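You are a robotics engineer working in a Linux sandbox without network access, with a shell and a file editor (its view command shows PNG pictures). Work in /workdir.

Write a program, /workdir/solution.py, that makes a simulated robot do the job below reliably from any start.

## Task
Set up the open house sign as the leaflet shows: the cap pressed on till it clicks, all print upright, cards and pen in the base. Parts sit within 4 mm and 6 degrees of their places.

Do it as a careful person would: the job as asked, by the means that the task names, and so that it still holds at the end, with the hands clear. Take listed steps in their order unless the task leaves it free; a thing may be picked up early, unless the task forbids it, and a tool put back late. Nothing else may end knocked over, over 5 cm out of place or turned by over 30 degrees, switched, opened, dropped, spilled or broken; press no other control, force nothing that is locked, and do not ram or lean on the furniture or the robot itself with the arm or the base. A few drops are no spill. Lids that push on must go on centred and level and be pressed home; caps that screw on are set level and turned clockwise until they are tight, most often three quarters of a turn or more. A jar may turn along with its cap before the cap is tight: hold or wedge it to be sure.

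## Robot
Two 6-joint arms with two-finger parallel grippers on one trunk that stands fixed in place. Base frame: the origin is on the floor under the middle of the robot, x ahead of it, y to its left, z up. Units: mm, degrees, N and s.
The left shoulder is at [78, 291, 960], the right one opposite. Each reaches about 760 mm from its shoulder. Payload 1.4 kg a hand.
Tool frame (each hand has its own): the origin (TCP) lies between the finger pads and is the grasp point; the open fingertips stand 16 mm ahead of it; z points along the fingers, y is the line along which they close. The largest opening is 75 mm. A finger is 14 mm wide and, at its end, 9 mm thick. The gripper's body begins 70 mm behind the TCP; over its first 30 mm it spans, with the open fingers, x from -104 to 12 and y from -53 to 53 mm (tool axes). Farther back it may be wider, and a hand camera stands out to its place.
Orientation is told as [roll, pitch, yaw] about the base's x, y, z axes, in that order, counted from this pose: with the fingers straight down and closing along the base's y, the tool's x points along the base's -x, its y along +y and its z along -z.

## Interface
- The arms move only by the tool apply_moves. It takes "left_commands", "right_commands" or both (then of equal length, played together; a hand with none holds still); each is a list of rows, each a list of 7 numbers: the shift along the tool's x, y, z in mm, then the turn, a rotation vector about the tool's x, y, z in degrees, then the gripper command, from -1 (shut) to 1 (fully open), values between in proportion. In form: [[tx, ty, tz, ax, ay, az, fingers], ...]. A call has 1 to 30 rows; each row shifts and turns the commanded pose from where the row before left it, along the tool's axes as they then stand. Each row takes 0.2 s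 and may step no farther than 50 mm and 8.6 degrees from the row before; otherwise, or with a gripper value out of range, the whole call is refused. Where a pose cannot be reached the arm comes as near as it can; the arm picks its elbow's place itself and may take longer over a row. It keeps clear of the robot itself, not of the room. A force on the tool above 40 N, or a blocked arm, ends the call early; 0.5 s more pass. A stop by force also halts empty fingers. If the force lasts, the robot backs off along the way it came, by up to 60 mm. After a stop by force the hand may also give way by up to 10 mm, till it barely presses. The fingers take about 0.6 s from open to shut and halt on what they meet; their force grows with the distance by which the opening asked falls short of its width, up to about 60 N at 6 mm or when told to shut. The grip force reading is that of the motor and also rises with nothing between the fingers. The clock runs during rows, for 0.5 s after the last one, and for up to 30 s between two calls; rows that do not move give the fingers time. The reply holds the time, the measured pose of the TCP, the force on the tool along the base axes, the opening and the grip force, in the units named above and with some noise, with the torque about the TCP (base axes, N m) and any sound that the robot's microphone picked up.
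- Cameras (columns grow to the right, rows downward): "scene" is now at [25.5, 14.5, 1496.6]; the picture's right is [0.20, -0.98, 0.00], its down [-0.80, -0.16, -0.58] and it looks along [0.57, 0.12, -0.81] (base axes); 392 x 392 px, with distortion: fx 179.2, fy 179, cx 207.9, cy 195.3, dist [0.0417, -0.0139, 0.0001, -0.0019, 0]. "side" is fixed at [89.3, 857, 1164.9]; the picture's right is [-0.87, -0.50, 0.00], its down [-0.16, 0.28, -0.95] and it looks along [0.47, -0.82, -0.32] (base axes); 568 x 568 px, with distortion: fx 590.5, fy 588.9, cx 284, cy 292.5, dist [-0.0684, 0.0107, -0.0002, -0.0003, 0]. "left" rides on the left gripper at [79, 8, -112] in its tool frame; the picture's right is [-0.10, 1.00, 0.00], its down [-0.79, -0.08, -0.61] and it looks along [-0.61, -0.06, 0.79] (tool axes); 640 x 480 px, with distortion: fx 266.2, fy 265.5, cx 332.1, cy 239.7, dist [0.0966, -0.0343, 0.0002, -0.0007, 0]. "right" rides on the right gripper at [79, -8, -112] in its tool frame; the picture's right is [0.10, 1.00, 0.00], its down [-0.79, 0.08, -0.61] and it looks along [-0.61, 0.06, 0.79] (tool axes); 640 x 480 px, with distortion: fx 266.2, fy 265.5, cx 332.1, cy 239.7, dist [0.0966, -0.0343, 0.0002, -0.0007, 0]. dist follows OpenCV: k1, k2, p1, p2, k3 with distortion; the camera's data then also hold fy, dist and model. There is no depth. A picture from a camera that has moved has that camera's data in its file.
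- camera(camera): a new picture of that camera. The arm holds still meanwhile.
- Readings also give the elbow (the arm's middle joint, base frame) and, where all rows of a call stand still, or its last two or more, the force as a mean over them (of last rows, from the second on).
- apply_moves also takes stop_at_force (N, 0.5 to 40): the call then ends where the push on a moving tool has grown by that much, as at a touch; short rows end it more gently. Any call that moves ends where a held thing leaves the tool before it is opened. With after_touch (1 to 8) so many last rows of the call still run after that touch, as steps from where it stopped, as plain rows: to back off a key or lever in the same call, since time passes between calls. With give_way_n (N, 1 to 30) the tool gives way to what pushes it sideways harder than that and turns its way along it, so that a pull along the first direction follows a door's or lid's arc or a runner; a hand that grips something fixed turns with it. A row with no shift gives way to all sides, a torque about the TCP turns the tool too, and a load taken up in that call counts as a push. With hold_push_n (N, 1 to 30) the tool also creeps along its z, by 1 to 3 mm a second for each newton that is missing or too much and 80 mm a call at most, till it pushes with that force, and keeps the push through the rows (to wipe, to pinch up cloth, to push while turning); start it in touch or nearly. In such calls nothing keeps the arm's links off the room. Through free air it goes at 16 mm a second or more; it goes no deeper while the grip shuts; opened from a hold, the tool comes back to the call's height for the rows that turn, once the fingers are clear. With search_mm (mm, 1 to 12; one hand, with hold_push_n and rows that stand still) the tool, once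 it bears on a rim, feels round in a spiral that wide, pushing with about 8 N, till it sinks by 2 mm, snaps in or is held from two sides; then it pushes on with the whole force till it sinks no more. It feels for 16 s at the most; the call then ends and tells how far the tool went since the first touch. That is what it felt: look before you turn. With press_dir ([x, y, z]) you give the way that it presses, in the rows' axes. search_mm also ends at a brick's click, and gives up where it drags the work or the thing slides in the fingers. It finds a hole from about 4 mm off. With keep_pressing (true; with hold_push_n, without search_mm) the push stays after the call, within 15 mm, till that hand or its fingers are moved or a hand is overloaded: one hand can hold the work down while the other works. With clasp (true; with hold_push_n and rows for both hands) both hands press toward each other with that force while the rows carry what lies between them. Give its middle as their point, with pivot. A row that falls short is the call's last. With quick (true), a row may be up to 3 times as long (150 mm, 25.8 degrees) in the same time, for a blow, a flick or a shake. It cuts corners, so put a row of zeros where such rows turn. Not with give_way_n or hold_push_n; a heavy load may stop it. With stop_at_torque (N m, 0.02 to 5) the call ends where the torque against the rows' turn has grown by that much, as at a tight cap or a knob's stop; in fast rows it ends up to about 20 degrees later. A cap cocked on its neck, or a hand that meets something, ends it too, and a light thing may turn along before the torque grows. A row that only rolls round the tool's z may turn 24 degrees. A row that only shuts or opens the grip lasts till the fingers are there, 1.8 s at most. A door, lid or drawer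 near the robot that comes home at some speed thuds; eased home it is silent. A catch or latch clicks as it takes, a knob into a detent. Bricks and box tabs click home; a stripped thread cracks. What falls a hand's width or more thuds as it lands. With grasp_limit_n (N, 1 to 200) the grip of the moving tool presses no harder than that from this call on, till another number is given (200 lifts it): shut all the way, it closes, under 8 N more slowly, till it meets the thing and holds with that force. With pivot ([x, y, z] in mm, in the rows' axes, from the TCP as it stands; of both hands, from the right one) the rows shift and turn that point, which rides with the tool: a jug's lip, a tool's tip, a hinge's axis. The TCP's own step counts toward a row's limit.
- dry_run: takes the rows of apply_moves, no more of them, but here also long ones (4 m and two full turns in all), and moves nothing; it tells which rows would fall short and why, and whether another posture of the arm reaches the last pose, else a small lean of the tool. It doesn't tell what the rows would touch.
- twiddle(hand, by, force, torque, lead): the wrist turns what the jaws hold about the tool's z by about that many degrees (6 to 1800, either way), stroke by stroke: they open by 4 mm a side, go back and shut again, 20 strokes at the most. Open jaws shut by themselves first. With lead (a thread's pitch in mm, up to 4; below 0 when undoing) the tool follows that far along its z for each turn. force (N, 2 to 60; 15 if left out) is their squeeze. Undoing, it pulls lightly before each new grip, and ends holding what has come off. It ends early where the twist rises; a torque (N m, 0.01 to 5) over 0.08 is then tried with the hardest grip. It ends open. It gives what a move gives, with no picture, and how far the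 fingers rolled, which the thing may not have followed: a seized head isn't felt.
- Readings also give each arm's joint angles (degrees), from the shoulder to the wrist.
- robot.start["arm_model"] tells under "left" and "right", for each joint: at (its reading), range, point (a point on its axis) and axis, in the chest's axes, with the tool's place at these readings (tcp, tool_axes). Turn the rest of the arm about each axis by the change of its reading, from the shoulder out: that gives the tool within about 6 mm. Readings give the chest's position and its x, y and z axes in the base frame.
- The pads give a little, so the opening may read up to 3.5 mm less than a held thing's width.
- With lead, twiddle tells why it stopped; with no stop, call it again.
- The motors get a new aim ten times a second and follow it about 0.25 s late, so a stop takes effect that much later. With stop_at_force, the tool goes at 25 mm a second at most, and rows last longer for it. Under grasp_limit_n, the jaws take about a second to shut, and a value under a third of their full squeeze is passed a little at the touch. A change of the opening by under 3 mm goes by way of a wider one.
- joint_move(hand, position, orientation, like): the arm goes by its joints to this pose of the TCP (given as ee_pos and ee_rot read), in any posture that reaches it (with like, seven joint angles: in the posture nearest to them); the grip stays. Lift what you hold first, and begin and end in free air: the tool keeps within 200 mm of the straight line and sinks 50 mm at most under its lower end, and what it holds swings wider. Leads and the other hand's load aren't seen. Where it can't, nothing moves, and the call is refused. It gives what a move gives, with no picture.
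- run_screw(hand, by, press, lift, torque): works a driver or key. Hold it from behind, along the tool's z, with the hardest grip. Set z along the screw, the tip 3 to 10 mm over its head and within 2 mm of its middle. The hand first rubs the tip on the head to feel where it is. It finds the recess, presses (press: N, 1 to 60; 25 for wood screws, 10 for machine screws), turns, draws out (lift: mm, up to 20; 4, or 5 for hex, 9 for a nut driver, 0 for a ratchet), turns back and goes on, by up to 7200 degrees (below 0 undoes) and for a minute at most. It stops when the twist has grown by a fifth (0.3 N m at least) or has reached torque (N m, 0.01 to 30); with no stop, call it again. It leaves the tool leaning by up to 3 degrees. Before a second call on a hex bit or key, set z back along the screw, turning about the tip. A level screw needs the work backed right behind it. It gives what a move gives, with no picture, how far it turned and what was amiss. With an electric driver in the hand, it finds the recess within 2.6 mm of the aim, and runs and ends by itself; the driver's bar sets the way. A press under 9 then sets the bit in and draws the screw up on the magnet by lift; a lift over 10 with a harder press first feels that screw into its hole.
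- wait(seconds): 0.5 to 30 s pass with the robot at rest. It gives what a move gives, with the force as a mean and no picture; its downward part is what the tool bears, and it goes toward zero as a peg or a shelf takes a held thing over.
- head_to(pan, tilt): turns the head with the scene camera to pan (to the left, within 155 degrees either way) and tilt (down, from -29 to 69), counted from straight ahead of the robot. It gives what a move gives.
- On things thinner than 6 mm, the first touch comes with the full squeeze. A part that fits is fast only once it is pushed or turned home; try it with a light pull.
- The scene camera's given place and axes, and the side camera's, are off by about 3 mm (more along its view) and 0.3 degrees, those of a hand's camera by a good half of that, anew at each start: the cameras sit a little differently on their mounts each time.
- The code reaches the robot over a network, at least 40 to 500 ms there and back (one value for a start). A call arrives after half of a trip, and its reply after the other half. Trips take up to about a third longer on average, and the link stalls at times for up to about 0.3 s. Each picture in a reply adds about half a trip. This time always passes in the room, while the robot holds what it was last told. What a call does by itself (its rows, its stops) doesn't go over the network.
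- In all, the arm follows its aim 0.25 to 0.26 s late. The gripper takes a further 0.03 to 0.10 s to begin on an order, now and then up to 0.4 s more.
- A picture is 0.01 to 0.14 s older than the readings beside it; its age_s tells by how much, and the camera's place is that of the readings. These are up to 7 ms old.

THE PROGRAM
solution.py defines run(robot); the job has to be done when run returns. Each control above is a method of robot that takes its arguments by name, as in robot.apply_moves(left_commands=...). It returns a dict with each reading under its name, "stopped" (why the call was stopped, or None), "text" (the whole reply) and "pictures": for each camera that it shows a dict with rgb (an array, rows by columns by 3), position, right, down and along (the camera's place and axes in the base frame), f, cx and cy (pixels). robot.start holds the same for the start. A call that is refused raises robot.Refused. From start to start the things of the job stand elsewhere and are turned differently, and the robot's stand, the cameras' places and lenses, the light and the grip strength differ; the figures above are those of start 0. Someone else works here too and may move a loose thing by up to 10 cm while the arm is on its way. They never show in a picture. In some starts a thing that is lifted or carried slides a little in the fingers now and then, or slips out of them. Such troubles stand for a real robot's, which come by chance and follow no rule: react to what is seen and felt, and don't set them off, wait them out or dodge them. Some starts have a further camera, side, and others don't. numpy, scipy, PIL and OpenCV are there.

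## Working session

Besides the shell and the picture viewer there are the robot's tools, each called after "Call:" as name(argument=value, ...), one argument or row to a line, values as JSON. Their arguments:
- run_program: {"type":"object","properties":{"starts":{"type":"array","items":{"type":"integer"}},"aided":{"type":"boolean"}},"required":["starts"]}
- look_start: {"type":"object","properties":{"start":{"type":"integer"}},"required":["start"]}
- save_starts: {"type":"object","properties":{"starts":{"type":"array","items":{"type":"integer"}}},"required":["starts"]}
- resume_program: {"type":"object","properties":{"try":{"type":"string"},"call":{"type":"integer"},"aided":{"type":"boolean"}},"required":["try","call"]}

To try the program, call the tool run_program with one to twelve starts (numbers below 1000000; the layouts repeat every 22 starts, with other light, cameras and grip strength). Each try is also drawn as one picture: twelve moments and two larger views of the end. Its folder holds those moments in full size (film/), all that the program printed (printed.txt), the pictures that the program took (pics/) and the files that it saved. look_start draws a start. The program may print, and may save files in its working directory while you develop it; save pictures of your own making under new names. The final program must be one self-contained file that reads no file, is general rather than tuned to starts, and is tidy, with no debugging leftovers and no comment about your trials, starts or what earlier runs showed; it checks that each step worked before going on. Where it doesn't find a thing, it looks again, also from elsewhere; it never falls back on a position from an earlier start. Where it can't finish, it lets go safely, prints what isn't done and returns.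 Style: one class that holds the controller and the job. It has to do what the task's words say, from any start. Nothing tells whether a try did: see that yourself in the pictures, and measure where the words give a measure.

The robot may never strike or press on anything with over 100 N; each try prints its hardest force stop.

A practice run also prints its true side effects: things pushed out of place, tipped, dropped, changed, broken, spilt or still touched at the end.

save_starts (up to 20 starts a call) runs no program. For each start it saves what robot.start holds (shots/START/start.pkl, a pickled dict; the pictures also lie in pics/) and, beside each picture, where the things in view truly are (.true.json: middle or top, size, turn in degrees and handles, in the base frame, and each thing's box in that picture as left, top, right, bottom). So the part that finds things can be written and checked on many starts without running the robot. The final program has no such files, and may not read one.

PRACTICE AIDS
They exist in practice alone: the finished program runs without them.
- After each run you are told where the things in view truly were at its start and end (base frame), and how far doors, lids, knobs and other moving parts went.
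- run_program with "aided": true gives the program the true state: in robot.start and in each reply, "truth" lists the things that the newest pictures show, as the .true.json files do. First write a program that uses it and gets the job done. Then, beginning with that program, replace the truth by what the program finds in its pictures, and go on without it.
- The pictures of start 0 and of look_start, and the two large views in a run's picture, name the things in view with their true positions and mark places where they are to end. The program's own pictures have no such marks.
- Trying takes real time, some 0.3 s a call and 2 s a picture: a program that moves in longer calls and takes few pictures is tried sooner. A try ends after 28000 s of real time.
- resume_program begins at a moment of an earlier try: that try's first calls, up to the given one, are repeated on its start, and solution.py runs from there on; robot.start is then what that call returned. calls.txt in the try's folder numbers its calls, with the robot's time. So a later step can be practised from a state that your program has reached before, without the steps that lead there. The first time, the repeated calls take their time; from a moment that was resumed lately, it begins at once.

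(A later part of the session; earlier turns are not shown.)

```bash
cd /workdir; cat src/a_geom.py src/b_shapes.py
```

```text
"""Sets up the open house sign: base, post, arm, cap, panel, strip, cards and pen.

The parts' edges are fitted to the pictures, and one Kalman filter keeps both their poses and
the errors of the arms' readings. Grasps, hand-overs and ways are planned from that estimate.
Units are mm, N and degrees; only rotation vectors and twists are in radians.
"""
import collections
import contextlib
import itertools
from types import SimpleNamespace as Record

import cv2
import numpy as np
from scipy import ndimage
from scipy.linalg import block_diag
from scipy.spatial.transform import Rotation

X, Y, Z = np.eye(3)
HANDS = ('left', 'right')
OTHER = {'left': 'right', 'right': 'left'}
TABLE = 740.0


# ---------------------------------------------------------------- rigid motions

def unit(v):
    v = np.asarray(v, float)
    return v / np.maximum(np.linalg.norm(v, axis=-1, keepdims=True), 1e-12)


def skew(v):
    return np.cross(np.eye(3), np.asarray(v, float)[..., None, :])


def shift(offset):
    offset = np.asarray(offset, float)
    pose = np.tile(np.eye(4), offset.shape[:-1] + (1, 1))
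    pose[..., :3, 3] = offset
    return pose


def turn(axis, degrees):
    angle = np.radians(degrees)[..., None, None]
    k = skew(axis)
    pose = shift(np.zeros(angle.shape[:-2] + (3,)))
    pose[..., :3, :3] += np.sin(angle) * k + (1 - np.cos(angle)) * (k @ k)
    return pose


def frame(origin, z, towards_x):
    """The pose at origin with this z axis and its x axis as near to towards_x as may be."""
    z = unit(z)
    y = unit(np.cross(z, towards_x))
    pose = shift(origin + 0 * y)
    pose[..., :3, :3] = np.stack(np.broadcast_arrays(np.cross(y, z), y, z), -1)
    return pose


def inverse(pose):
    back = shift(-np.einsum('...ji,...j->...i', pose[..., :3, :3], pose[..., :3, 3]))
    back[..., :3, :3] = np.swapaxes(pose[..., :3, :3], -1, -2)
    return back


def carry(pose, points):
    """Points of the pose's frame in the outer frame; many poses give many sets of points."""
    moved = np.asarray(points, float) @ np.swapaxes(pose[..., :3, :3], -1, -2)
    return moved + (pose[..., None, :3, 3] if np.ndim(points) > 1 else pose[..., :3, 3])


def motion(twist):
    pose = shift(twist[:3])
    pose[:3, :3] = Rotation.from_rotvec(np.array(twist[3:])).as_matrix()
    return pose


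def twist_of(pose):
    return np.r_[pose[:3, 3], Rotation.from_matrix(pose[:3, :3]).as_rotvec()]


def adjoint(pose):
    r = pose[:3, :3]
    return np.block([[r, skew(pose[:3, 3]) @ r], [0 * r, r]])


def spread(mm, degrees):
    """Standard deviations of a twist."""
    return np.r_[np.broadcast_to(mm, 3), np.radians(np.broadcast_to(degrees, 3))]


def apart(a, b, point=(0, 0, 0)):
    """How far two poses differ: in mm at the point, and in degrees."""
    cosine = (np.einsum('...ij,...ij->...', a[..., :3, :3], b[..., :3, :3]) - 1) / 2
    return (np.linalg.norm(carry(a, point) - carry(b, point), axis=-1),
            np.degrees(np.arccos(np.clip(cosine, -1, 1))))


# ---------------------------------------------------------------- the arms

SIDE = {'left': -1, 'right': 1}
SHOULDER = {hand: np.array([60., -300. * side, 960.]) for hand, side in SIDE.items()}
LINKS = np.array([[0, 0, 0], [20, 0, 0], [0, 0, 264], [-60, 0, 245], [0, 0, 74], [0, 0, 0.]])
TCP = np.array([44, 0, 166.3])
LIMITS = np.array([[-148, 173], [-88, 118], [2, 175], [-88, 88], [2, 178], [-118, 118.]])
STIFFNESS = np.array([80, 80, 80, 10, 10, 10.])           # N m per radian
FRICTION = np.array([[.4, .33, .3, 1.1, .97, .85], [0, .135, .14, .2, 0, 0]])   # degrees of lag: plain, per N m
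JERK = np.array([.12, .27, .35, .28, .15, .17])           # degrees by which a sticking joint misses its aim
SWEEP = np.array([1, 1, .7, .4, .4, .2])                  # how much a degree of each joint moves the arm
FINGERS_DOWN = np.diag([-1., 1., -1.])
FINGERTIP = 16.
OPEN = 75.


def chain(hand, q):
    """The tool's pose, and a point and the axis of each joint, for joint angles q."""
    side = SIDE[hand]
    pose = shift(SHOULDER[hand])
    points, axes = [], []
    for j, axis in enumerate((Z * side, Y, Y, Y, X * side, Z * side)):
        pose = pose @ shift(LINKS[j]) @ turn(axis, q[..., j] - (90 if j == 4 else 0))
        points.append(pose[..., :3, 3])
        axes.append(pose[..., :3, :3] @ axis)
    return pose @ shift(TCP), np.stack(points, -2), np.stack(axes, -2)


def jacobian(hand, q, point):
    """Speed of a point that rides with the tool, and the tool's spin, per radian of each joint."""
    _, points, axes = chain(hand, q)
    return np.vstack([np.cross(axes, point - points).T, axes.T])


def solve_joints(hand, pose):
    """Joint angles for poses of the tool, and the mm that the elbow could still stretch."""
    mirror = np.array([1, SIDE[hand], 1])
    x, z = pose[..., :3, 0] * mirror, pose[..., :3, 2] * mirror
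    wrist = (pose[..., :3, 3] - SHOULDER[hand]) * mirror - TCP[2] * z - TCP[0] * x
    pan = np.arctan2(wrist[..., 1], wrist[..., 0])
    c, s = np.cos(pan), np.sin(pan)
    (z_out, z_side), (x_out, x_side) = [(v[..., 0] * c + v[..., 1] * s, v[..., 1] * c - v[..., 0] * s)
                                        for v in (z, x)]
    pitch = np.arctan2(-z[..., 2], z_out)
    swing = -np.arcsin(np.clip(z_side, -1, 1))
    c, s = np.cos(pitch), np.sin(pitch)
    roll = np.arctan2((x_out * c - x[..., 2] * s) * np.sin(swing) + x_side * np.cos(swing),
                      -x_out * s - x[..., 2] * c)
    out = np.hypot(wrist[..., 0], wrist[..., 1]) - LINKS[1, 0] - LINKS[4, 2] * c
    up = wrist[..., 2] + LINKS[4, 2] * s
    upper, fore, span = LINKS[2, 2], np.linalg.norm(LINKS[3]), np.hypot(out, up)
    bend = np.arccos(np.clip((span ** 2 - upper ** 2 - fore ** 2) / (2 * upper * fore), -1, 1))
    lift = np.arctan2(out, up) - np.arctan2(fore * np.sin(bend), upper + fore * np.cos(bend))
    elbow = bend + np.arctan2(-LINKS[3, 0], LINKS[3, 2])
    q = np.stack([pan, lift, elbow, pitch + np.pi / 2 - lift - elbow, swing + np.pi / 2, roll], -1)
    return np.degrees(q), upper + fore - span


def gravity_torque(points, axes, tool):
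    """The arm's own weight about each joint, N m."""
    masses = ((1, 1.2, points[..., 1:3, :].mean(-2)), (2, 1., points[..., 2:4, :].mean(-2)),
              (4, .5, points[..., 4, :]), (5, .9, carry(tool, (-44, 0, -100))))
    return sum((np.arange(6) <= last) * (np.cross(centre[..., None, :] - points, -Z) * axes).sum(-1) * kg * 9.81e-3
               for last, kg, centre in masses)


# ---------------------------------------------------------------- shapes
# A part's frame has x to the right, y to the back and z up, as it stands in the finished sign.

# Brightness, warmth and redness beside the table's, as logarithms: means, then spreads.
COLOURS = {'table': ((.03, 0, -.01), (.25, .07, .025)), 'paper': ((.25, -.38, -.02), (.42, .15, .04)),
           'brown': ((-.62, .06, .12), (.33, .15, .05)), 'hole': ((-1.45, .08, .2), (.5, .25, .1)),
           'gold': ((-.4, .45, -.06), (.4, .35, .08)), 'black': ((-1.15, -.2, .03), (.4, .22, .06)),
           'navy': ((-.85, -.7, .14), (.35, .22, .13)), 'red': ((-.75, .7, .65), (.35, .25, .2))}
HUES = list(COLOURS) + ['white']


def quad(x0, x1, y0, y1, z):
    return np.array([[x0, y0, z], [x1, y0, z], [x1, y1, z], [x0, y1, z]], float)


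def square(width, z, x=0, y=0):
    return quad(x - width / 2, x + width / 2, y - width / 2, y + width / 2, z)


def circle(centre, radius, u, v):
    angles = np.arange(12) * np.pi / 6
    return centre + radius * 1.023 * (np.outer(np.cos(angles), u) + np.outer(np.sin(angles), v))


def edge(a, b, face=0 * Z, other_face=0 * Z, radii=(0, 0), outline=False):
    """A row: the ends, the normals of the faces beside it, a rod's radii, whether only an outline shows."""
    return np.r_[a, b, face, other_face, radii, outline]


def dots(points, colour, face, other_face=None):
    """Rows: a place and its colour. With two faces, a place beside their edge that lacks the colour."""
    rest = np.r_[face, face if other_face is None else other_face, HUES.index(colour), other_face is None]
    return [np.r_[point, rest] for point in points]


def piece(edges=(), solids=(), boxes=(), marks=()):
    return Record(edges=list(edges), solids=list(solids), boxes=list(boxes), dots=list(marks))


def prism(low, high, colour=None, draw='bottom top sides', outline=False):
    """The convex solid between two quads."""
    corners = np.vstack([low, high])
    faces = [low, high] + [np.array([low[i - 1], low[i], high[i], high[i - 1]]) for i in range(4)]
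    normals = [unit(np.cross(f[2] - f[0], f[3] - f[1])) for f in faces]
    normals = [n * np.sign(n @ (f.mean(0) - corners.mean(0))) for n, f in zip(normals, faces)]
    made = piece(solids=[[np.r_[n, n @ f[0]] for n, f in zip(normals, faces)]],
                 boxes=[[corners.min(0), corners.max(0)]])

    def fractions(a, b):
        count = min(int(np.linalg.norm(b - a) / 22) + 1, 6)
        return (np.arange(count)[:, None] + .5) / count

    for i in range(4):
        for kind, a, b, m, n in (('bottom', low[i - 1], low[i], 0, 2 + i), ('top', high[i - 1], high[i], 1, 2 + i),
                                 ('sides', low[i], high[i], 2 + i, 2 + (i + 1) % 4)):
            if kind in draw:
                made.edges.append(edge(a, b, normals[m], normals[n], outline=outline))
            if colour and (kind in draw or not draw):
                beside = a + (b - a) * fractions(a, b) + 4 * (normals[m] + normals[n])
                made.dots += dots(beside, colour, normals[m], normals[n])
    for f, n in zip(faces, normals):
        if colour and min(np.linalg.norm(f[1] - f[0]), np.linalg.norm(f[2] - f[1])) > 8:
            made.dots += dots([(f[0] * (1 - s) + f[1] * s) * (1 - t) + (f[3] * (1 - s) + f[2] * s) * t
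                               for s in fractions(f[0], f[1]) for t in fractions(f[1], f[2])], colour, n)
    return made


def block(x0, x1, y0, y1, z0, z1, *args, **kwargs):
    return prism(quad(x0, x1, y0, y1, z0), quad(x0, x1, y0, y1, z1), *args, **kwargs)


def rim(corners):
    return piece(edge(a, b, Z, Z) for a, b in zip(corners, np.roll(corners, 1, 0)))


def rod(points, *radii):
    radii = np.broadcast_to(radii, 2)
    return piece(edge(a, b, radii=radii * s) for a, b in zip(points, points[1:]) for s in (1, -1))


def paint(colour, face, *points):
    return piece(marks=dots(points, colour, face))


def shape(*pieces, boxes=None):
    """Edges and coloured dots for the cameras, solids that hide things, boxes and balls that collide."""
    made = Record(**{key: np.array([row for p in pieces for row in getattr(p, key)], float)
                     for key in ('edges', 'solids', 'boxes', 'dots')})
    if boxes is not None:
        made.boxes = np.array(boxes, float)
    made.dots = made.dots.reshape(-1, 11)
    depth = (np.einsum('sfk,nk->nsf', made.solids[..., :3], made.dots[:, :3]) - made.solids[..., 3]).max(2)
    made.dots = made.dots[np.where(made.dots[:, 10] > 0, depth.min(1) > -.5, depth.min(1) > 3)]
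    low, high = made.boxes[:, 0].min(0), made.boxes[:, 1].max(0)
    made.centre = (low + high) / 2
    made.corners = np.array([c for box in made.boxes for c in itertools.product(*box.T)])
    made.points = np.unique([p for a, b in made.boxes for p in itertools.product(
        *[np.linspace(s, t, int((t - s) / 40) + 2) for s, t in zip(a, b)])], axis=0)
    return made


SOCKET = np.array([-90, 22, 38.])
SLOT = np.array([-5, -30, 38.])
PEN_HOLE = np.array([100, -30, 38.])
RINGS = np.array([[-50, 0, 127.], [50, 0, 127.]])
PEGS = np.array([[[x, -7, 12], [x, -27, 17.5]] for x in (65, 165)])

SHAPES = {
    'base': shape(block(-125, 125, -55, 55, 0, 38, 'brown'), rim(square(26.8, 38, *SOCKET[:2])),
                  rim(quad(-50.75, 40.75, -38.8, -21.2, 38)), rim(circle(PEN_HOLE, 6.9, X, Y)),
                  paint('hole', Z, *square(10, 38, *SOCKET[:2]), PEN_HOLE, *(SLOT + np.outer(range(-36, 37, 12), X))),
                  boxes=[[(-125, -21, 0), (125, 55, 38)], [(-125, -55, 0), (125, -39, 38)],
                         [(-125, -55, 0), (-51, 55, 38)], [(41, -55, 0), (125, 55, 38)]]),
    'leaflet': shape(block(-210, 210, 0, 3, 0, 304, None, outline=True),
                     paint('paper', -Y, *[(x, 0, z) for x in (-200, -150, -60, -20) for z in range(15, 100, 20)],
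                           *[(x, 0, z) for x in (-203, 203) for z in range(20, 300, 30)]),
                     paint('brown', -Y, *[(x, 0, z) for x in (45, 70, 150, 175) for z in (22, 34, 72)]),
                     piece(marks=dots([(x, 0, -14) for x in range(-200, 201, 25)]
                                      + [(x, 0, z) for x in (-220, 220) for z in range(20, 300, 30)], 'paper', -Y, Y))),
    'panel': shape(block(-80, 80, -1.5, 1.5, 0, 104.5, 'navy', outline=True),
                   *[rod(circle(ring, 8.3, X, Z)[np.arange(-2, 9)], 2.5) for ring in RINGS],
                   *[rod([ring - 21 * Z, ring - 12 * Z], 4) for ring in RINGS],
                   paint('gold', -Y, *[ring + offset for ring in RINGS for offset in (8.4 * X, -8.4 * X, -14 * Z)]),
                   boxes=[[(-80, -2.5, 0), (80, 2.5, 105)]] + [[r + (-11, -2.5, -22), r + (11, 2.5, 11)] for r in RINGS]),
    'strip': shape(block(-75, 75, -2, 2, 0, 42, 'red', outline=True)),
    'arm': shape(prism(square(32, 0), square(32, 35), 'white'), rim(square(19, 35)),
                 block(-40, -15, -7, 7, 0, 23.7, 'white'), block(15, 205, -7, 7, 0, 23.7, 'white'),
                 *[block(x, x + 13, -5.5, 5.5, 24, 46, 'gold', '') for x in (36.5, 181)],
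                 *[rod(peg, 2.9) for peg in PEGS],
                 piece(boxes=[[peg.min(0) - (3, 0, 3), peg.max(0) + (3, 0, 3)] for peg in PEGS])),
    'post': shape(prism(square(22.5, 0), square(25.9, 2), None, 'bottom'), prism(square(25.9, 2), square(25.9, 200), 'white'),
                  prism(square(17.9, 199), square(17.9, 253), 'white', 'top sides'),
                  prism(square(17.9, 253), square(15, 255), None, 'top')),
    'cards': shape(block(-44.5, 44.5, -8, 8, 0, 51, 'white'), paint('navy', -Y, (0, -8, 41), (-2, -8, 40), (2, -8, 40))),
    'pen': shape(rod([Z, 9 * Z], 1.2, 4), rod([9 * Z, 18 * Z], 4, 5.75), rod([18 * Z, 127 * Z], 5.75), rod([128 * Z, 133 * Z], 5.3, 2.8),
                 piece(edge(18 * Z + 5.4 * v - 2.5 * u, 18 * Z + 5.4 * v + 2.5 * u, v, v)
                       for u, v in ((X, Y), (X, -Y), (Y, X), (Y, -X))),
                 prism(square(9, 19), square(9, 132), 'black', ''), prism(square(2, 0), square(9, 19), None, ''),
                 paint('gold', -Y, (0, -3, 9), (0, -4, 12), (0, -4.5, 15))),
    'cap': shape(prism(square(32, 0), square(32, 19), 'white', 'bottom sides'), prism(square(35.7, 18.8), square(35.7, 20.3)),
                 prism(square(35.7, 20.3), square(13, 36), 'white', 'top sides')),
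    'holder': shape(block(-90, 90, -45, 45, 0, 18, None, '')),
    'pen rest': shape(block(-24, 24, -43, -34, 0, 15, None, ''), block(-24, 24, 35, 45, 0, 15, None, ''),
                      block(-5, 5, -45, 45, 0, 6, None, '')),
}


def hand_solids(width):
    """What the gripper hides from a camera, in the tool's frame."""
    pieces = [block(-110, 16, -58, 58, -200, -66)]
    for s in (-1, 1):
        def section(x0, x1, thick, z):
            return quad(x0, x1, *sorted((s * (width / 2 - 1.2), s * (width / 2 + thick))), z)
        pieces += [prism(section(-110, 12, 34, -68), section(-38, 9, 18, -14)),
                   prism(section(-38, 9, 18, -15), section(-7, 8, 7, 18))]
    return np.array([p.solids[0] for p in pieces])


# Balls (x, z, radius) that fill one finger, and balls (x, y, z, radius) for the rest of the hand.
FINGER_BALLS = np.array([[-2, 12.5, 3.5], [2, 12.5, 3.5], [1, 5, 4.5], [-8, 5, 4.5], [0, -5, 6], [-14, -5, 6],
                         [-2, -17, 8], [-28, -18, 8], [-5, -32, 11], [-27, -33, 11], [-48, -34, 10],
                         [-8, -48, 14], [-40, -50, 14], [-70, -52, 14], [-93, -58, 13]])
HAND_BALLS = np.array([[x, y, -76, 20] for x in (-86, -46, -6) for y in (-35, 0, 35)]
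                      + [[-44, 0, z, 36] for z in (-105, -135)] + [[79, 0, -112, 22], [45, 0, -112, 10], [15, 0, -112, 10]])


def hand_balls(width):
    x, z, radius = FINGER_BALLS.T
    return np.vstack([np.c_[x, s * (width / 2 + radius), z, radius] for s in (-1, 1)] + [HAND_BALLS])


def arm_balls(points):
    """Centres and radii of balls along the upper arm, the forearm and the wrist."""
    shares = ((1, .6), (2, 0), (2, .25), (2, .5), (2, .75), (3, 0), (4, 0))
    centres = [points[..., j, :] * (1 - t) + points[..., j + 1, :] * t for j, t in shares]
    return np.stack(centres, -2), np.array([50, 55, 50, 45, 45, 52, 55.])


def box_distance(points, boxes):
    """Signed distance of points from the nearest of the boxes."""
    nearest = np.inf
    for low, high in boxes:
        out = np.maximum(low - points, points - high)
        deepest = np.maximum(np.maximum(out[..., 0], out[..., 1]), out[..., 2])
        out = np.maximum(out, 0)
        nearest = np.minimum(nearest, np.sqrt(np.einsum('...k,...k->...', out, out)) + np.minimum(deepest, 0))
    return nearest
```

```bash
cd /workdir; cat src/c_vision.py src/d_job.py
```

```text
# ---------------------------------------------------------------- pictures

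GOOD_FIT = .58     # the share of a thing's edges that must show in a picture
GRID = 8.          # mm between the spots of the table that are searched
SPOT_GRID = (85, 170)
SPOTS = np.argwhere(np.ones((*SPOT_GRID, 1))) * GRID + (180, -500, TABLE)
FOUND = .2         # the score, by edges and colours, from which a match counts


def project(picture, lens, points):
    """Pixels of points for a camera at the pose lens."""
    local = (points - lens[:3, 3]) @ lens[:3, :3]
    depth = np.maximum(local[..., 2], 1)
    x, y = local[..., 0] / depth, local[..., 1] / depth
    k1, k2, p1, p2 = picture['dist'][:4]
    r2 = np.minimum(x * x + y * y, 2.6)
    gain = 1 + r2 * (k1 + k2 * r2)
    return np.stack([picture['f'] * (x * gain + 2 * p1 * x * y + p2 * (r2 + 2 * x * x)) + picture['cx'],
                     picture['fy'] * (y * gain + 2 * p2 * x * y + p1 * (r2 + 2 * y * y)) + picture['cy']], -1)


def sight_lines(picture, lens, pixels):
    matrix = np.array([[picture['f'], 0, picture['cx']], [0, picture['fy'], picture['cy']], [0, 0, 1]])
    flat = cv2.undistortPoints(np.array(pixels, float).reshape(-1, 1, 2), matrix, np.array(picture['dist']))[:, 0]
    return unit(np.c_[flat, np.ones(len(flat))] @ lens[:3, :3].T)


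def inside_picture(picture, pixels, border=4):
    rows, columns = picture['rgb'].shape[:2]
    return (pixels > border).all(-1) & (pixels < (columns - 1 - border, rows - 1 - border)).all(-1)


def placed(solids, pose):
    normals = solids[..., :3] @ pose[:3, :3].T
    return np.concatenate([normals, (solids[..., 3] + normals @ pose[:3, 3])[..., None]], -1)


def hidden(eye, points, solids):
    """Whether one of the convex solids lies between the eye and each point."""
    blocked = np.zeros(len(points), bool)
    for planes in solids:
        slope = planes[:, :3] @ (points - eye).T
        at = (planes[:, 3] - .4 - planes[:, :3] @ eye)[:, None] / np.where(abs(slope) < 1e-9, 1e-9, slope)
        blocked |= np.where(slope < 0, at, 0).max(0).clip(0) < np.where(slope < 0, 1, at).min(0).clip(max=1)
    return blocked


def develop(picture):
    """Adds the burnt-out pixels, linear light, log colours and, for eight directions, the distance to the nearest edge."""
    rgb = picture['rgb'].astype(np.float32)
    picture['burnt'] = np.float32(rgb.min(2) > 248)
    picture['light'] = cv2.GaussianBlur((rgb / 255) ** 2.2, (0, 0), .6)
    soft = cv2.GaussianBlur(rgb, (0, 0), .7)
    red, green, blue = cv2.split(np.log(soft + 8))
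    picture['colour'] = np.dstack([(red + green + blue) / 3, red - blue, red - 1.5 * green + .5 * blue])
    red, green, blue = cv2.split(np.log(soft + 25))
    tones = np.dstack([(red + green + blue) / 3, red - blue, (red + blue) / 2 - green])
    gx, gy = cv2.Sobel(tones, -1, 1, 0) / 8, cv2.Sobel(tones, -1, 0, 1) / 8
    xx, yy, xy = (gx * gx).sum(2), (gy * gy).sum(2), (gx * gy).sum(2)
    angle = np.arctan2(2 * xy, xx - yy) / 2
    size = 1000 * np.sqrt((xx + yy + np.hypot(xx - yy, 2 * xy)) / 2)
    edges = cv2.Canny((size * np.cos(angle)).astype(np.int16), (size * np.sin(angle)).astype(np.int16),
                      22, 40, L2gradient=True) > 0
    picture['distance'] = np.stack([
        cv2.distanceTransform(np.uint8(~(edges & (abs(np.sin(angle - k * np.pi / 8)) < .36))), cv2.DIST_L2, 3)
        for k in range(8)])
    return picture


def edge_samples(picture, lens, model, pose, solids):
    """Points on the model's visible edges: pixel, normal, edge number and pixels per twist of the pose."""
    eye = carry(inverse(pose), lens[:3, 3])
    a, b, radii = model.edges[:, :3], model.edges[:, 3:6], model.edges[:, 12:14]
    side = unit(np.cross(b - a, a - eye))
    a, b = a + side * radii[:, :1], b + side * radii[:, 1:]
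    counts = np.linalg.norm(np.cross(b - a, unit(a + b - 2 * eye)), axis=1) / np.linalg.norm((a + b) / 2 - eye, axis=1)
    counts = np.clip(np.round(counts * picture['f'] / 4.5), 0, 24).astype(int)
    which = np.repeat(np.arange(len(a)), counts)
    share = (np.arange(len(which)) - (counts.cumsum() - counts)[which] + .7) / (counts[which] + .4)
    local, along = a[which] + (b - a)[which] * share[:, None], unit(b - a)[which]
    rows, view = model.edges[which], unit(eye - local)
    one, two = (rows[:, 6:9] * view).sum(1), (rows[:, 9:12] * view).sum(1)
    shown = np.where(rows[:, 14] > 0, one * two < 0, (np.maximum(one, two) > .08) | (rows[:, 12] != 0))
    seen_from = inverse(pose) @ lens
    pixels = project(picture, seen_from, local)
    shown &= inside_picture(picture, pixels) & ((local - eye) @ seen_from[:3, 2] > 30)
    shown[shown] = ~hidden(lens[:3, 3], carry(pose, local[shown]), np.vstack([solids, placed(model.solids, pose)]))
    local, along, pixels = local[shown], along[shown], pixels[shown]
    slope = np.stack([(project(picture, seen_from, local + .1 * axis) - pixels) / .1 for axis in (X, Y, Z)], -1)
    tangent = unit(np.einsum('nik,nk->ni', slope, along))
    return Record(pixels=pixels, normal=np.c_[-tangent[:, 1], tangent[:, 0]], which=which[shown],
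                  slope=np.concatenate([slope, np.cross(local[:, None], slope)], -1))


def trust(samples):
    """The weight of each sample's offset; the errors along one edge are partly the same."""
    return 1 / (.3 ** 2 + .17 ** 2 * np.bincount(samples.which, minlength=1)[samples.which])


def swarm(picture, samples, root, rng):
    """The twist, within the prior whose covariance is root root', that lays the samples on edges."""
    rows, columns = picture['rgb'].shape[:2]
    some = rng.permutation(len(samples.pixels))[:200]
    kind = np.round(np.arctan2(*samples.normal[some].T[::-1]) / (np.pi / 8)).astype(int) % 8
    weight = np.bincount(samples.which)[samples.which[some]] ** -.5
    slope = (samples.slope[some] @ root).reshape(-1, 6)
    stiffness = slope.T @ slope / len(slope)
    width = np.sqrt(np.trace(stiffness))
    tries = np.vstack([np.zeros(6), rng.normal(size=(3000 if width > 4 else 600, 6))])
    for blur in np.geomspace(max(width / 3, 1.8), 1.3, 6 if width > 4 else 3):
        at = np.rint(samples.pixels[some] + (tries @ slope.T).reshape(len(tries), -1, 2)).astype(int)
        gap = picture['distance'][kind, at[..., 1].clip(0, rows - 1), at[..., 0].clip(0, columns - 1)]
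        score = 1 / (1 + (gap / blur) ** 2) @ weight / weight.sum() - .005 * (tries ** 2).sum(1)
        best = tries[np.argsort(-score)[:25]]
        scatter = np.linalg.cholesky(np.linalg.inv(stiffness * (2 / blur) ** 2 + 4 * np.eye(6)))
        tries = np.vstack([best, best[rng.integers(0, 25, 800)] + rng.normal(size=(800, 6)) @ scatter.T])
    return root @ best[0]


def edge_offsets(picture, samples, reach):
    """For each sample, how far along its normal the picture has an edge, and how clear that is."""
    steps = np.arange(-reach - 1, reach + 1.01, .5)
    across = samples.pixels[:, None] + samples.normal[:, None] * steps[:, None]
    tangent = samples.normal[:, None, ::-1] * (1, -1)
    profile = np.mean([cv2.remap(picture['light'], np.float32(across + tangent * s), None, cv2.INTER_CUBIC,
                                 borderMode=cv2.BORDER_REPLICATE) for s in (-1.4, 0, 1.4)], 0)
    change = profile[:, 2:] - profile[:, :-2]
    change = np.linalg.norm(change - .4 * change.mean(2, keepdims=True), axis=2)
    change /= 2.2 * (profile.mean((1, 2))[:, None] + .006)
    before, here, after, steps = change[:, :-2], change[:, 1:-1], change[:, 2:], steps[2:-2]
    merit = ((here >= before) & (here > after) & (here > .015)) * here / (here + .05) * np.exp(-1.2 * (steps / reach) ** 2)
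    best = np.arange(len(merit)), merit.argmax(1)
    before, here, after = before[best], here[best], after[best]
    return (steps[best[1]] + .25 * (before - after) / np.minimum(before - 2 * here + after, -1e-9),
            (merit[best] > 0) * here / (here + .03))


def align(picture, lens, model, start, prior, solids, rng):
    """Fits the model's edges near the pose start; None if too little of it is in view."""
    pose, root, firmness = start, np.linalg.cholesky(prior), block_diag(np.linalg.inv(prior), .4 ** -2)
    for share in (1, .3):
        samples = edge_samples(picture, lens, model, pose, solids)
        if len(samples.pixels) < 14:
            return None
        if share * np.sqrt(((samples.slope @ root) ** 2).sum(2).mean()) > 1:
            pose = pose @ motion(swarm(picture, samples, root * share, rng))
    glare = 0.     # how far burnt-out white spreads, beyond the usual half pixel, is fitted with the pose
    for reach in (3, 2, 1.5, 1.5):
        samples = edge_samples(picture, lens, model, pose, solids)
        behind, ahead = [picture['burnt'][tuple(np.rint(samples.pixels + side * samples.normal).astype(int).T[::-1])]
                         for side in (-2.2, 2.2)]
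        telling = behind * ahead == 0
        if telling.sum() < 14:
            return None
        samples.pixels += samples.normal * (behind - ahead)[:, None] * (.5 + glare)
        offsets, clarity = edge_offsets(picture, samples, reach)
        slope = np.c_[np.einsum('ni,nik->nk', samples.normal, samples.slope), behind - ahead]
        so_far, step = np.r_[twist_of(inverse(start) @ pose), glare], np.zeros(7)
        for scale in (reach / 2, reach / 3, reach / 3):
            weight = telling * clarity * trust(samples) / (1 + ((offsets - slope @ step) / scale) ** 2) ** 2
            total = slope.T * weight @ slope + firmness
            step = np.linalg.solve(total, slope.T @ (weight * offsets) - firmness @ so_far)
        pose, glare = pose @ motion(step[:6]), glare + step[6]
    total = total[:6, :6] - np.outer(total[6, :6], total[6, :6]) / total[6, 6]
    matched = (clarity > 0) & (abs(offsets - slope @ step) < .7)
    return Record(pose=pose, information=total - firmness[:6, :6], evidence=total @ (so_far + step)[:6], count=telling.sum(),
                  quality=np.average(matched, weights=telling * np.bincount(samples.which)[samples.which] ** -.5))


def colour_maps(picture, table_colour):
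    """For each colour, how sure it is that a pixel has it rather than the table's or some other, from 0 to 1.

    The white parts are told by being cooler than what is around them, for the table's sheen is white too.
    """
    relative = picture['colour'] - np.float32(table_colour)
    density = np.stack([(1 + (((relative - np.float32(mean)) / np.float32(width)) ** 2).sum(2) / 4) ** -3.5
                        / np.float32(np.prod(width)) for mean, width in COLOURS.values()])
    rivals = 5 + density[0] * np.float32(np.arange(len(density)) > 0)[:, None, None]
    warmth = relative[..., 1].clip(max=0)
    size = int(75 * picture['f'] / max(picture['lens'][2, 3] - TABLE, 200)) | 1
    cooler = cv2.morphologyEx(warmth, cv2.MORPH_CLOSE, np.ones((size, size), np.uint8)) - warmth
    white = (cooler / .2 - .3).clip(0, 1) * (3 + 2.5 * relative[..., 0]).clip(0, 1) * (2 - 14 * relative[..., 2]).clip(0, 1)
    return np.vstack([density / (density + rivals), white[None]])


def pixels_of(picture, points):
    """Rows and columns of points in a prepared picture, and whether they lie in it."""
    pixels = np.rint(project(picture, picture['lens'], points)).astype(int)
    inside = inside_picture(picture, pixels, 0)
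    return (pixels[..., 1] * inside, pixels[..., 0] * inside), inside


def colour_at(picture, points, hues):
    """The colour maps' values where the points show, and whether they show apart from all that is known."""
    at, inside = pixels_of(picture, points)
    return picture['maps'][(hues, *at)], inside & ~picture['known'][at]


def colour_score(pictures, model, poses):
    """Up to 1 for poses whose dots have their colours in the pictures and whose surroundings do not."""
    marks = model.dots
    kinds, points, back = np.c_[marks[:, 10], 1 - marks[:, 10]], carry(poses, marks[:, :3]), inverse(poses)
    count = .08 * kinds.sum(0)
    total = count * (0, .5)
    for picture in pictures:
        view = unit(carry(back, picture['lens'][:3, 3]) - model.centre)
        one, two = view @ marks[:, 3:6].T, view @ marks[:, 6:9].T
        value, shown = colour_at(picture, points, marks[:, 9].astype(int))
        shown &= np.where(marks[:, 10] > 0, one > .15, one * two < 0)
        count, total = count + shown @ kinds, total + value * shown @ kinds
    return total / count @ (1, -1)


def likely_poses(pictures, model, rest, scope, rng):
    """The best few places, by colour, for a model that lies in the pose rest, turned by up to scope from the robot."""
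    hue = np.bincount(model.dots[:, 9].astype(int)).argmax()
    centre = carry(rest, np.median(model.dots[(model.dots[:, 9] == hue) & (model.dots[:, 10] > 0), :3], 0))
    value, shown = np.array([colour_at(picture, SPOTS + centre * Z, hue) for picture in pictures]).swapaxes(0, 1)
    chance = ((value * shown).sum(0) / (shown.sum(0) + 1)) ** 3 + 1e-9
    extent = np.ptp(carry(rest, model.corners), axis=0)[:2]
    size = np.hypot(*extent)
    tries = rng.choice(SPOTS, 3000, p=chance / chance.sum()) + rng.uniform(-1, 1, (3000, 3)) * (5, 5, scope) - (0, 0, TABLE + 90)
    for step in (14, 10, 7, 4, 2.5, 1.5, 0):
        poses = shift(np.c_[tries[:, :2], np.full(len(tries), TABLE)]) @ turn(Z, tries[:, 2]) @ shift(-centre * (1, 1, 0)) @ rest
        scores = colour_score(pictures, model, poses) - (abs((tries[:, 2] + 270) % 360 - 180) > scope)
        best, free = [], np.ones(len(tries), bool)
        while free.any() and len(best) < (14 if step > 5 else 7):
            best.append(np.flatnonzero(free)[scores[free].argmax()])
            gap = tries - tries[best[-1]]
            free &= (np.hypot(gap[:, 0], gap[:, 1]) > size / 4) | (np.cos(np.radians(gap[:, 2])) < .85)
        seeds = np.vstack([tries[best], tries[best[:3]] + (0, 0, 180)])
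        noise = rng.normal(size=(len(seeds), 40, 3)) * rng.uniform(size=(len(seeds), 40, 3)) * step
        noise = carry(turn(Z, seeds[:, 2]), noise * np.r_[.6 + extent / 60, 150 / size])
        tries = np.vstack([seeds, *(seeds[:, None] + noise)])
    return [Record(score=scores[i], pose=poses[i], rest=rest) for i in best]


def print_upright(pictures, model, pose, marks):
    """Whether both faces, in this pose, are darker at the marks (from the face's middle) than opposite to them."""
    darker, marks = 0, np.array(marks)
    for picture, side in itertools.product(pictures, (-1, 1)):
        face = np.c_[-side * marks[:, 0], np.zeros(len(marks)), marks[:, 1]]
        spots = carry(pose, model.centre + side * model.boxes[0, 1, 1] * Y + np.vstack([face, -face]))
        at, inside = pixels_of(picture, spots)
        sight = picture['lens'][:3, 3] - spots[0]
        if inside.all() and not picture['known'][at].any() and unit(sight) @ pose[:3, 1] * side > .2:
            darker += picture['colour'][at][:, 0] @ np.repeat((-1, 1), len(marks)) / (sight @ sight)
    return darker > 0


def clutter_boxes(pictures):
    """Boxes round the low things on the table that are not the job's: no picture shows the table through them."""
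    cells = SPOTS + np.arange(1, 20)[:, None, None] * GRID * Z
    filled = np.ones(cells.shape[:2], bool)
    for picture in pictures:
        known = cv2.dilate(np.uint8(picture['known'] & ~picture['hands']), np.ones((13, 13))) > 0
        at, inside = pixels_of(picture, cells)
        filled &= ~(inside & ((known | (cv2.blur(picture['maps'][0], (3, 3)) > .4)) & ~picture['hands'])[at])
    height = np.logical_and.accumulate(filled).sum(0)
    labels, count = ndimage.label(ndimage.binary_opening(((height > 0) & (height < len(cells))).reshape(SPOT_GRID)))
    heaps = [labels.ravel() == label + 1 for label in range(count)]
    return [(SPOTS[heap].min(0), SPOTS[heap].max(0) + np.percentile(height[heap], 90) * GRID * Z)
            for heap in heaps if heap.sum() > 20]

# ---------------------------------------------------------------- how the parts lie, are held and are joined

def lying(name, attitude, height=0.):
    """The pose over the table's origin of a part that rests in this attitude."""
    return shift(Z * (height - carry(attitude, SHAPES[name].corners)[:, 2].min())) @ attitude


def level(name, pose, rest):
    """The rest, turned and shifted over the table to come nearest to the pose."""
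    r = (pose @ inverse(rest))[:3, :3]
    flat = turn(Z, np.degrees(np.arctan2(r[1, 0] - r[0, 1], r[0, 0] + r[1, 1]))) @ rest
    return shift((carry(pose, SHAPES[name].centre) - carry(flat, SHAPES[name].centre)) * (1, 1, 0)) @ flat


UPRIGHT = np.eye(4)
ON_BACK = turn(X, -90)
AS_LAID_OUT = {'base': UPRIGHT, 'panel': shift(6 * Z), 'leaflet': turn(X, -30), 'post': lying('post', ON_BACK),
               'arm': UPRIGHT, 'cards': lying('cards', ON_BACK), 'strip': shift(6 * Z), 'pen': shift(16 * Z) @ ON_BACK,
               'cap': UPRIGHT}
FACING = {'leaflet': 30, 'panel': 90, 'strip': 90}     # as laid out, they face the robot within so many degrees
FALLEN = {'arm': [turn(Y, 2.7) @ ON_BACK, turn(X, 135), turn(X, 180)], 'cap': [turn(X, -84.4), turn(X, -125.9)],
          'panel': [turn(X, -89.1)], 'strip': [ON_BACK], 'cards': [UPRIGHT, turn(Y, 90)], 'pen': [ON_BACK]}
RESTS = {name: [pose] + [lying(name, attitude) for attitude in FALLEN.get(name, [])] for name, pose in AS_LAID_OUT.items()}
DARK_MARKS = {'cards': [(-2, 15.5), (0, 15.5), (2, 15.5)], 'strip': [(-7, -4), (-7, 0), (-7, 4)]}   # logo, gap between words
STANDS = {'panel': ('holder', shift((0, -28, -6))), 'strip': ('holder', shift((0, 28, -6))),
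          'pen': ('pen rest', shift((0, 16, 67)) @ inverse(ON_BACK))}


def pinches(across, width, spots, towards, tilts, past, room=12., cost=0., leans=(0,)):
    """Grasps that close along across; the fingers point towards, tilted, and end past each spot."""
    rows = []
    for spot, tilt, flip, lean in itertools.product(np.array(spots, float), tilts, (1, -1), leans):
        z = carry(turn(across, tilt), towards)
        grip = frame(spot + z * (past - FINGERTIP), z, np.cross(across * flip, z))
        leaning = shift(spot) @ turn(X, lean) @ shift(-spot) @ grip
        rows.append((grip, leaning, width, min(width + 2 * room, OPEN), cost + abs(lean) / 12))
    return rows


def grasp_table(name, *groups):
    grip, reach, width, opening, cost = map(np.array, zip(*itertools.chain(*groups)))
    centres, radii = placed_balls(grip, opening)
    free = (box_distance(centres, SHAPES[name].boxes) - radii).min(1) > -.5
    return Record(grip=grip[free], reach=reach[free], width=width[free], opening=opening[free], cost=cost[free])


def placed_balls(tools, width):
    """Centres and radii of the hand's balls for poses of the tool and openings."""
    shut = hand_balls(0)
    sideways = np.multiply.outer(width, (hand_balls(1) - shut)[:, 1])
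    return carry(tools, shut[:, :3]) + sideways[..., None] * tools[..., None, :3, 1], shut[:, 3]


ALL_ROUND = range(0, 360, 15)
GRASPS = {
    'base': grasp_table('base', pinches(Y, 16.2, [(-5, -46.9, 38)], -Z, range(-45, 46, 15), 10, room=4)),
    'post': grasp_table('post', *[pinches(across, 26, [(0, 0, z)], np.cross(across, Z), tilts, 9, cost=abs(z - 115) / 90)
                                  for across in (X, Y) for z in (85, 115, 145)
                                  for tilts in [[t + back for t in range(-40, 41, 10) for back in (0, 180)]]]),
    'arm': grasp_table('arm', pinches(Y, 32, [(0, 0, 20)], -Z, range(-70, 71, 10), 13),
                       pinches(Y, 14, [(100, 0, 13)], -Z, range(-60, 61, 15), 9, cost=1.),
                       pinches(Z, 23.7, [(115, 0, 12)], Y, range(-45, 46, 15), 5, cost=3.),
                       pinches(Y, 14, [(115, 0, 11)], Z, range(-45, 46, 15), 5, cost=3.)),
    'cap': grasp_table('cap', *[pinches(across, 36, [(0, 0, 19)], -Z, range(-60, 61, 10), 13) for across in (X, Y)],
                       pinches(X, 36, [(0, 0, 19)], Y, range(-15, 31, 15), 9, cost=3.)),
    'panel': grasp_table('panel', pinches(X, 22, RINGS, Y, range(-50, 1, 10), 5, room=9),
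                         pinches(X, 22, RINGS, Y, (-30, -15, 0), 2, room=9, cost=3.)),
    'strip': grasp_table('strip', *[pinches(Y, 4, [(x, 0, 34)], -Z, range(-75, 76, 15), 9, room=8, cost=abs(x) / 150,
                                            leans=(0, 6, 12)) for x in (-45, 0, 45)],
                         pinches(Z, 42, [(x, 0, 21) for x in (-40, 40)], Y, (-20, 0, 20), 0, cost=3.)),
    'cards': grasp_table('cards', pinches(Z, 51, [(x, 0, 25.5) for x in (-28, 28)], Y, range(-30, 31, 15), 4.5),
                         pinches(Y, 16, [(x, 0, 39) for x in (-25, 0, 25)], -Z, range(-60, 61, 15), 9, room=8)),
    'pen': grasp_table('pen', pinches(X, 11.5, [(0, 0, z) for z in (65, 85)], Y, range(-40, 41, 10), 7),
                       pinches(X, 11.5, [(0, 0, 75)], Y, range(-30, 31, 15), 3, cost=3.),
                       *[pinches(carry(turn(Z, roll), X), 11.5, [(0, 0, z)], carry(turn(Z, roll), Y), range(-60, 61, 30), 7, cost=1.)
                         for roll in (90., 180., 270.) for z in (50, 110)]),
}


def join(on, seat, depth, tolerance, mouth=0 * Z, turns=(0,), out=Z, short=0., drop=0., lean=0.,
         enough=2.5, push=8., play=.6):
    """How a part joins another: its mouth comes in against out; it is let go short of its seat, over it and leaning."""
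    out = unit(out)
    return Record(on=on, seat=shift(seat), let_go=shift(seat + short * out + drop * Z) @ turn(X, lean), depth=depth - short,
                  tolerance=tolerance, mouth=mouth, turns=turn(Z, np.array(turns, float)), out=out,
                  enough=enough, push=push, play=play)


JOINS = {
    'post': join('base', SOCKET - 33 * Z, 33, spread((1.3, 1.3, 3), 2), turns=range(0, 360, 90), enough=5),
    'arm': join('post', 200 * Z, 55, spread((1.1, 1.1, 3), 2)),
    'cap': join('post', 239 * Z, 16, spread((1.1, 1.1, 3), 2), turns=range(0, 360, 90), enough=1, push=20, play=.05),
    'panel': join('arm', np.array([115, -9.7, 9.8]) - RINGS.mean(0), 22.4, spread((1.4, 3, 1.4), (6, 1.3, 2)), RINGS.mean(0),
                  out=PEGS[0, 1] - PEGS[0, 0], short=6, drop=2.9, enough=5, push=0, play=(3, .3, .5)),
    'strip': join('arm', np.array([115, 0, 24.]), 22, spread((1.1, .9, 3), (3, 1.5, .8)), enough=9, push=4),
    'cards': join('base', SLOT - 14.5 * Z, 14.5, spread((1, 1, 3), (3, 2, 1.1)), short=8.5, lean=10, push=4),
    'pen': join('base', PEN_HOLE - 33 * Z, 33, spread((2, 2, 3), (2, 2, 45)), turns=range(0, 360, 20), short=6, enough=6, push=4),
}


def lineage(name):
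    """The part and all that bear it."""
    return [name] + (lineage(JOINS[name].on) if name in JOINS else [])


WEIGHT = {'base': 6., 'post': .8, 'arm': .5, 'cap': .15, 'panel': .6, 'strip': .2, 'cards': .5, 'pen': .2}
SURROUNDINGS = np.array([[(-300, -380, 0), (130, 380, 950)], [(880, -2000, 0), (2000, 2000, 2000)]], float)
UNSEEN = np.array([[(200, -2000, 0), (900, 2000, 890)], [(640, -2000, 0), (900, 2000, 1020)]], float)
PARKED = np.array([-45, 0, 90, 70, 90, 0.])
```

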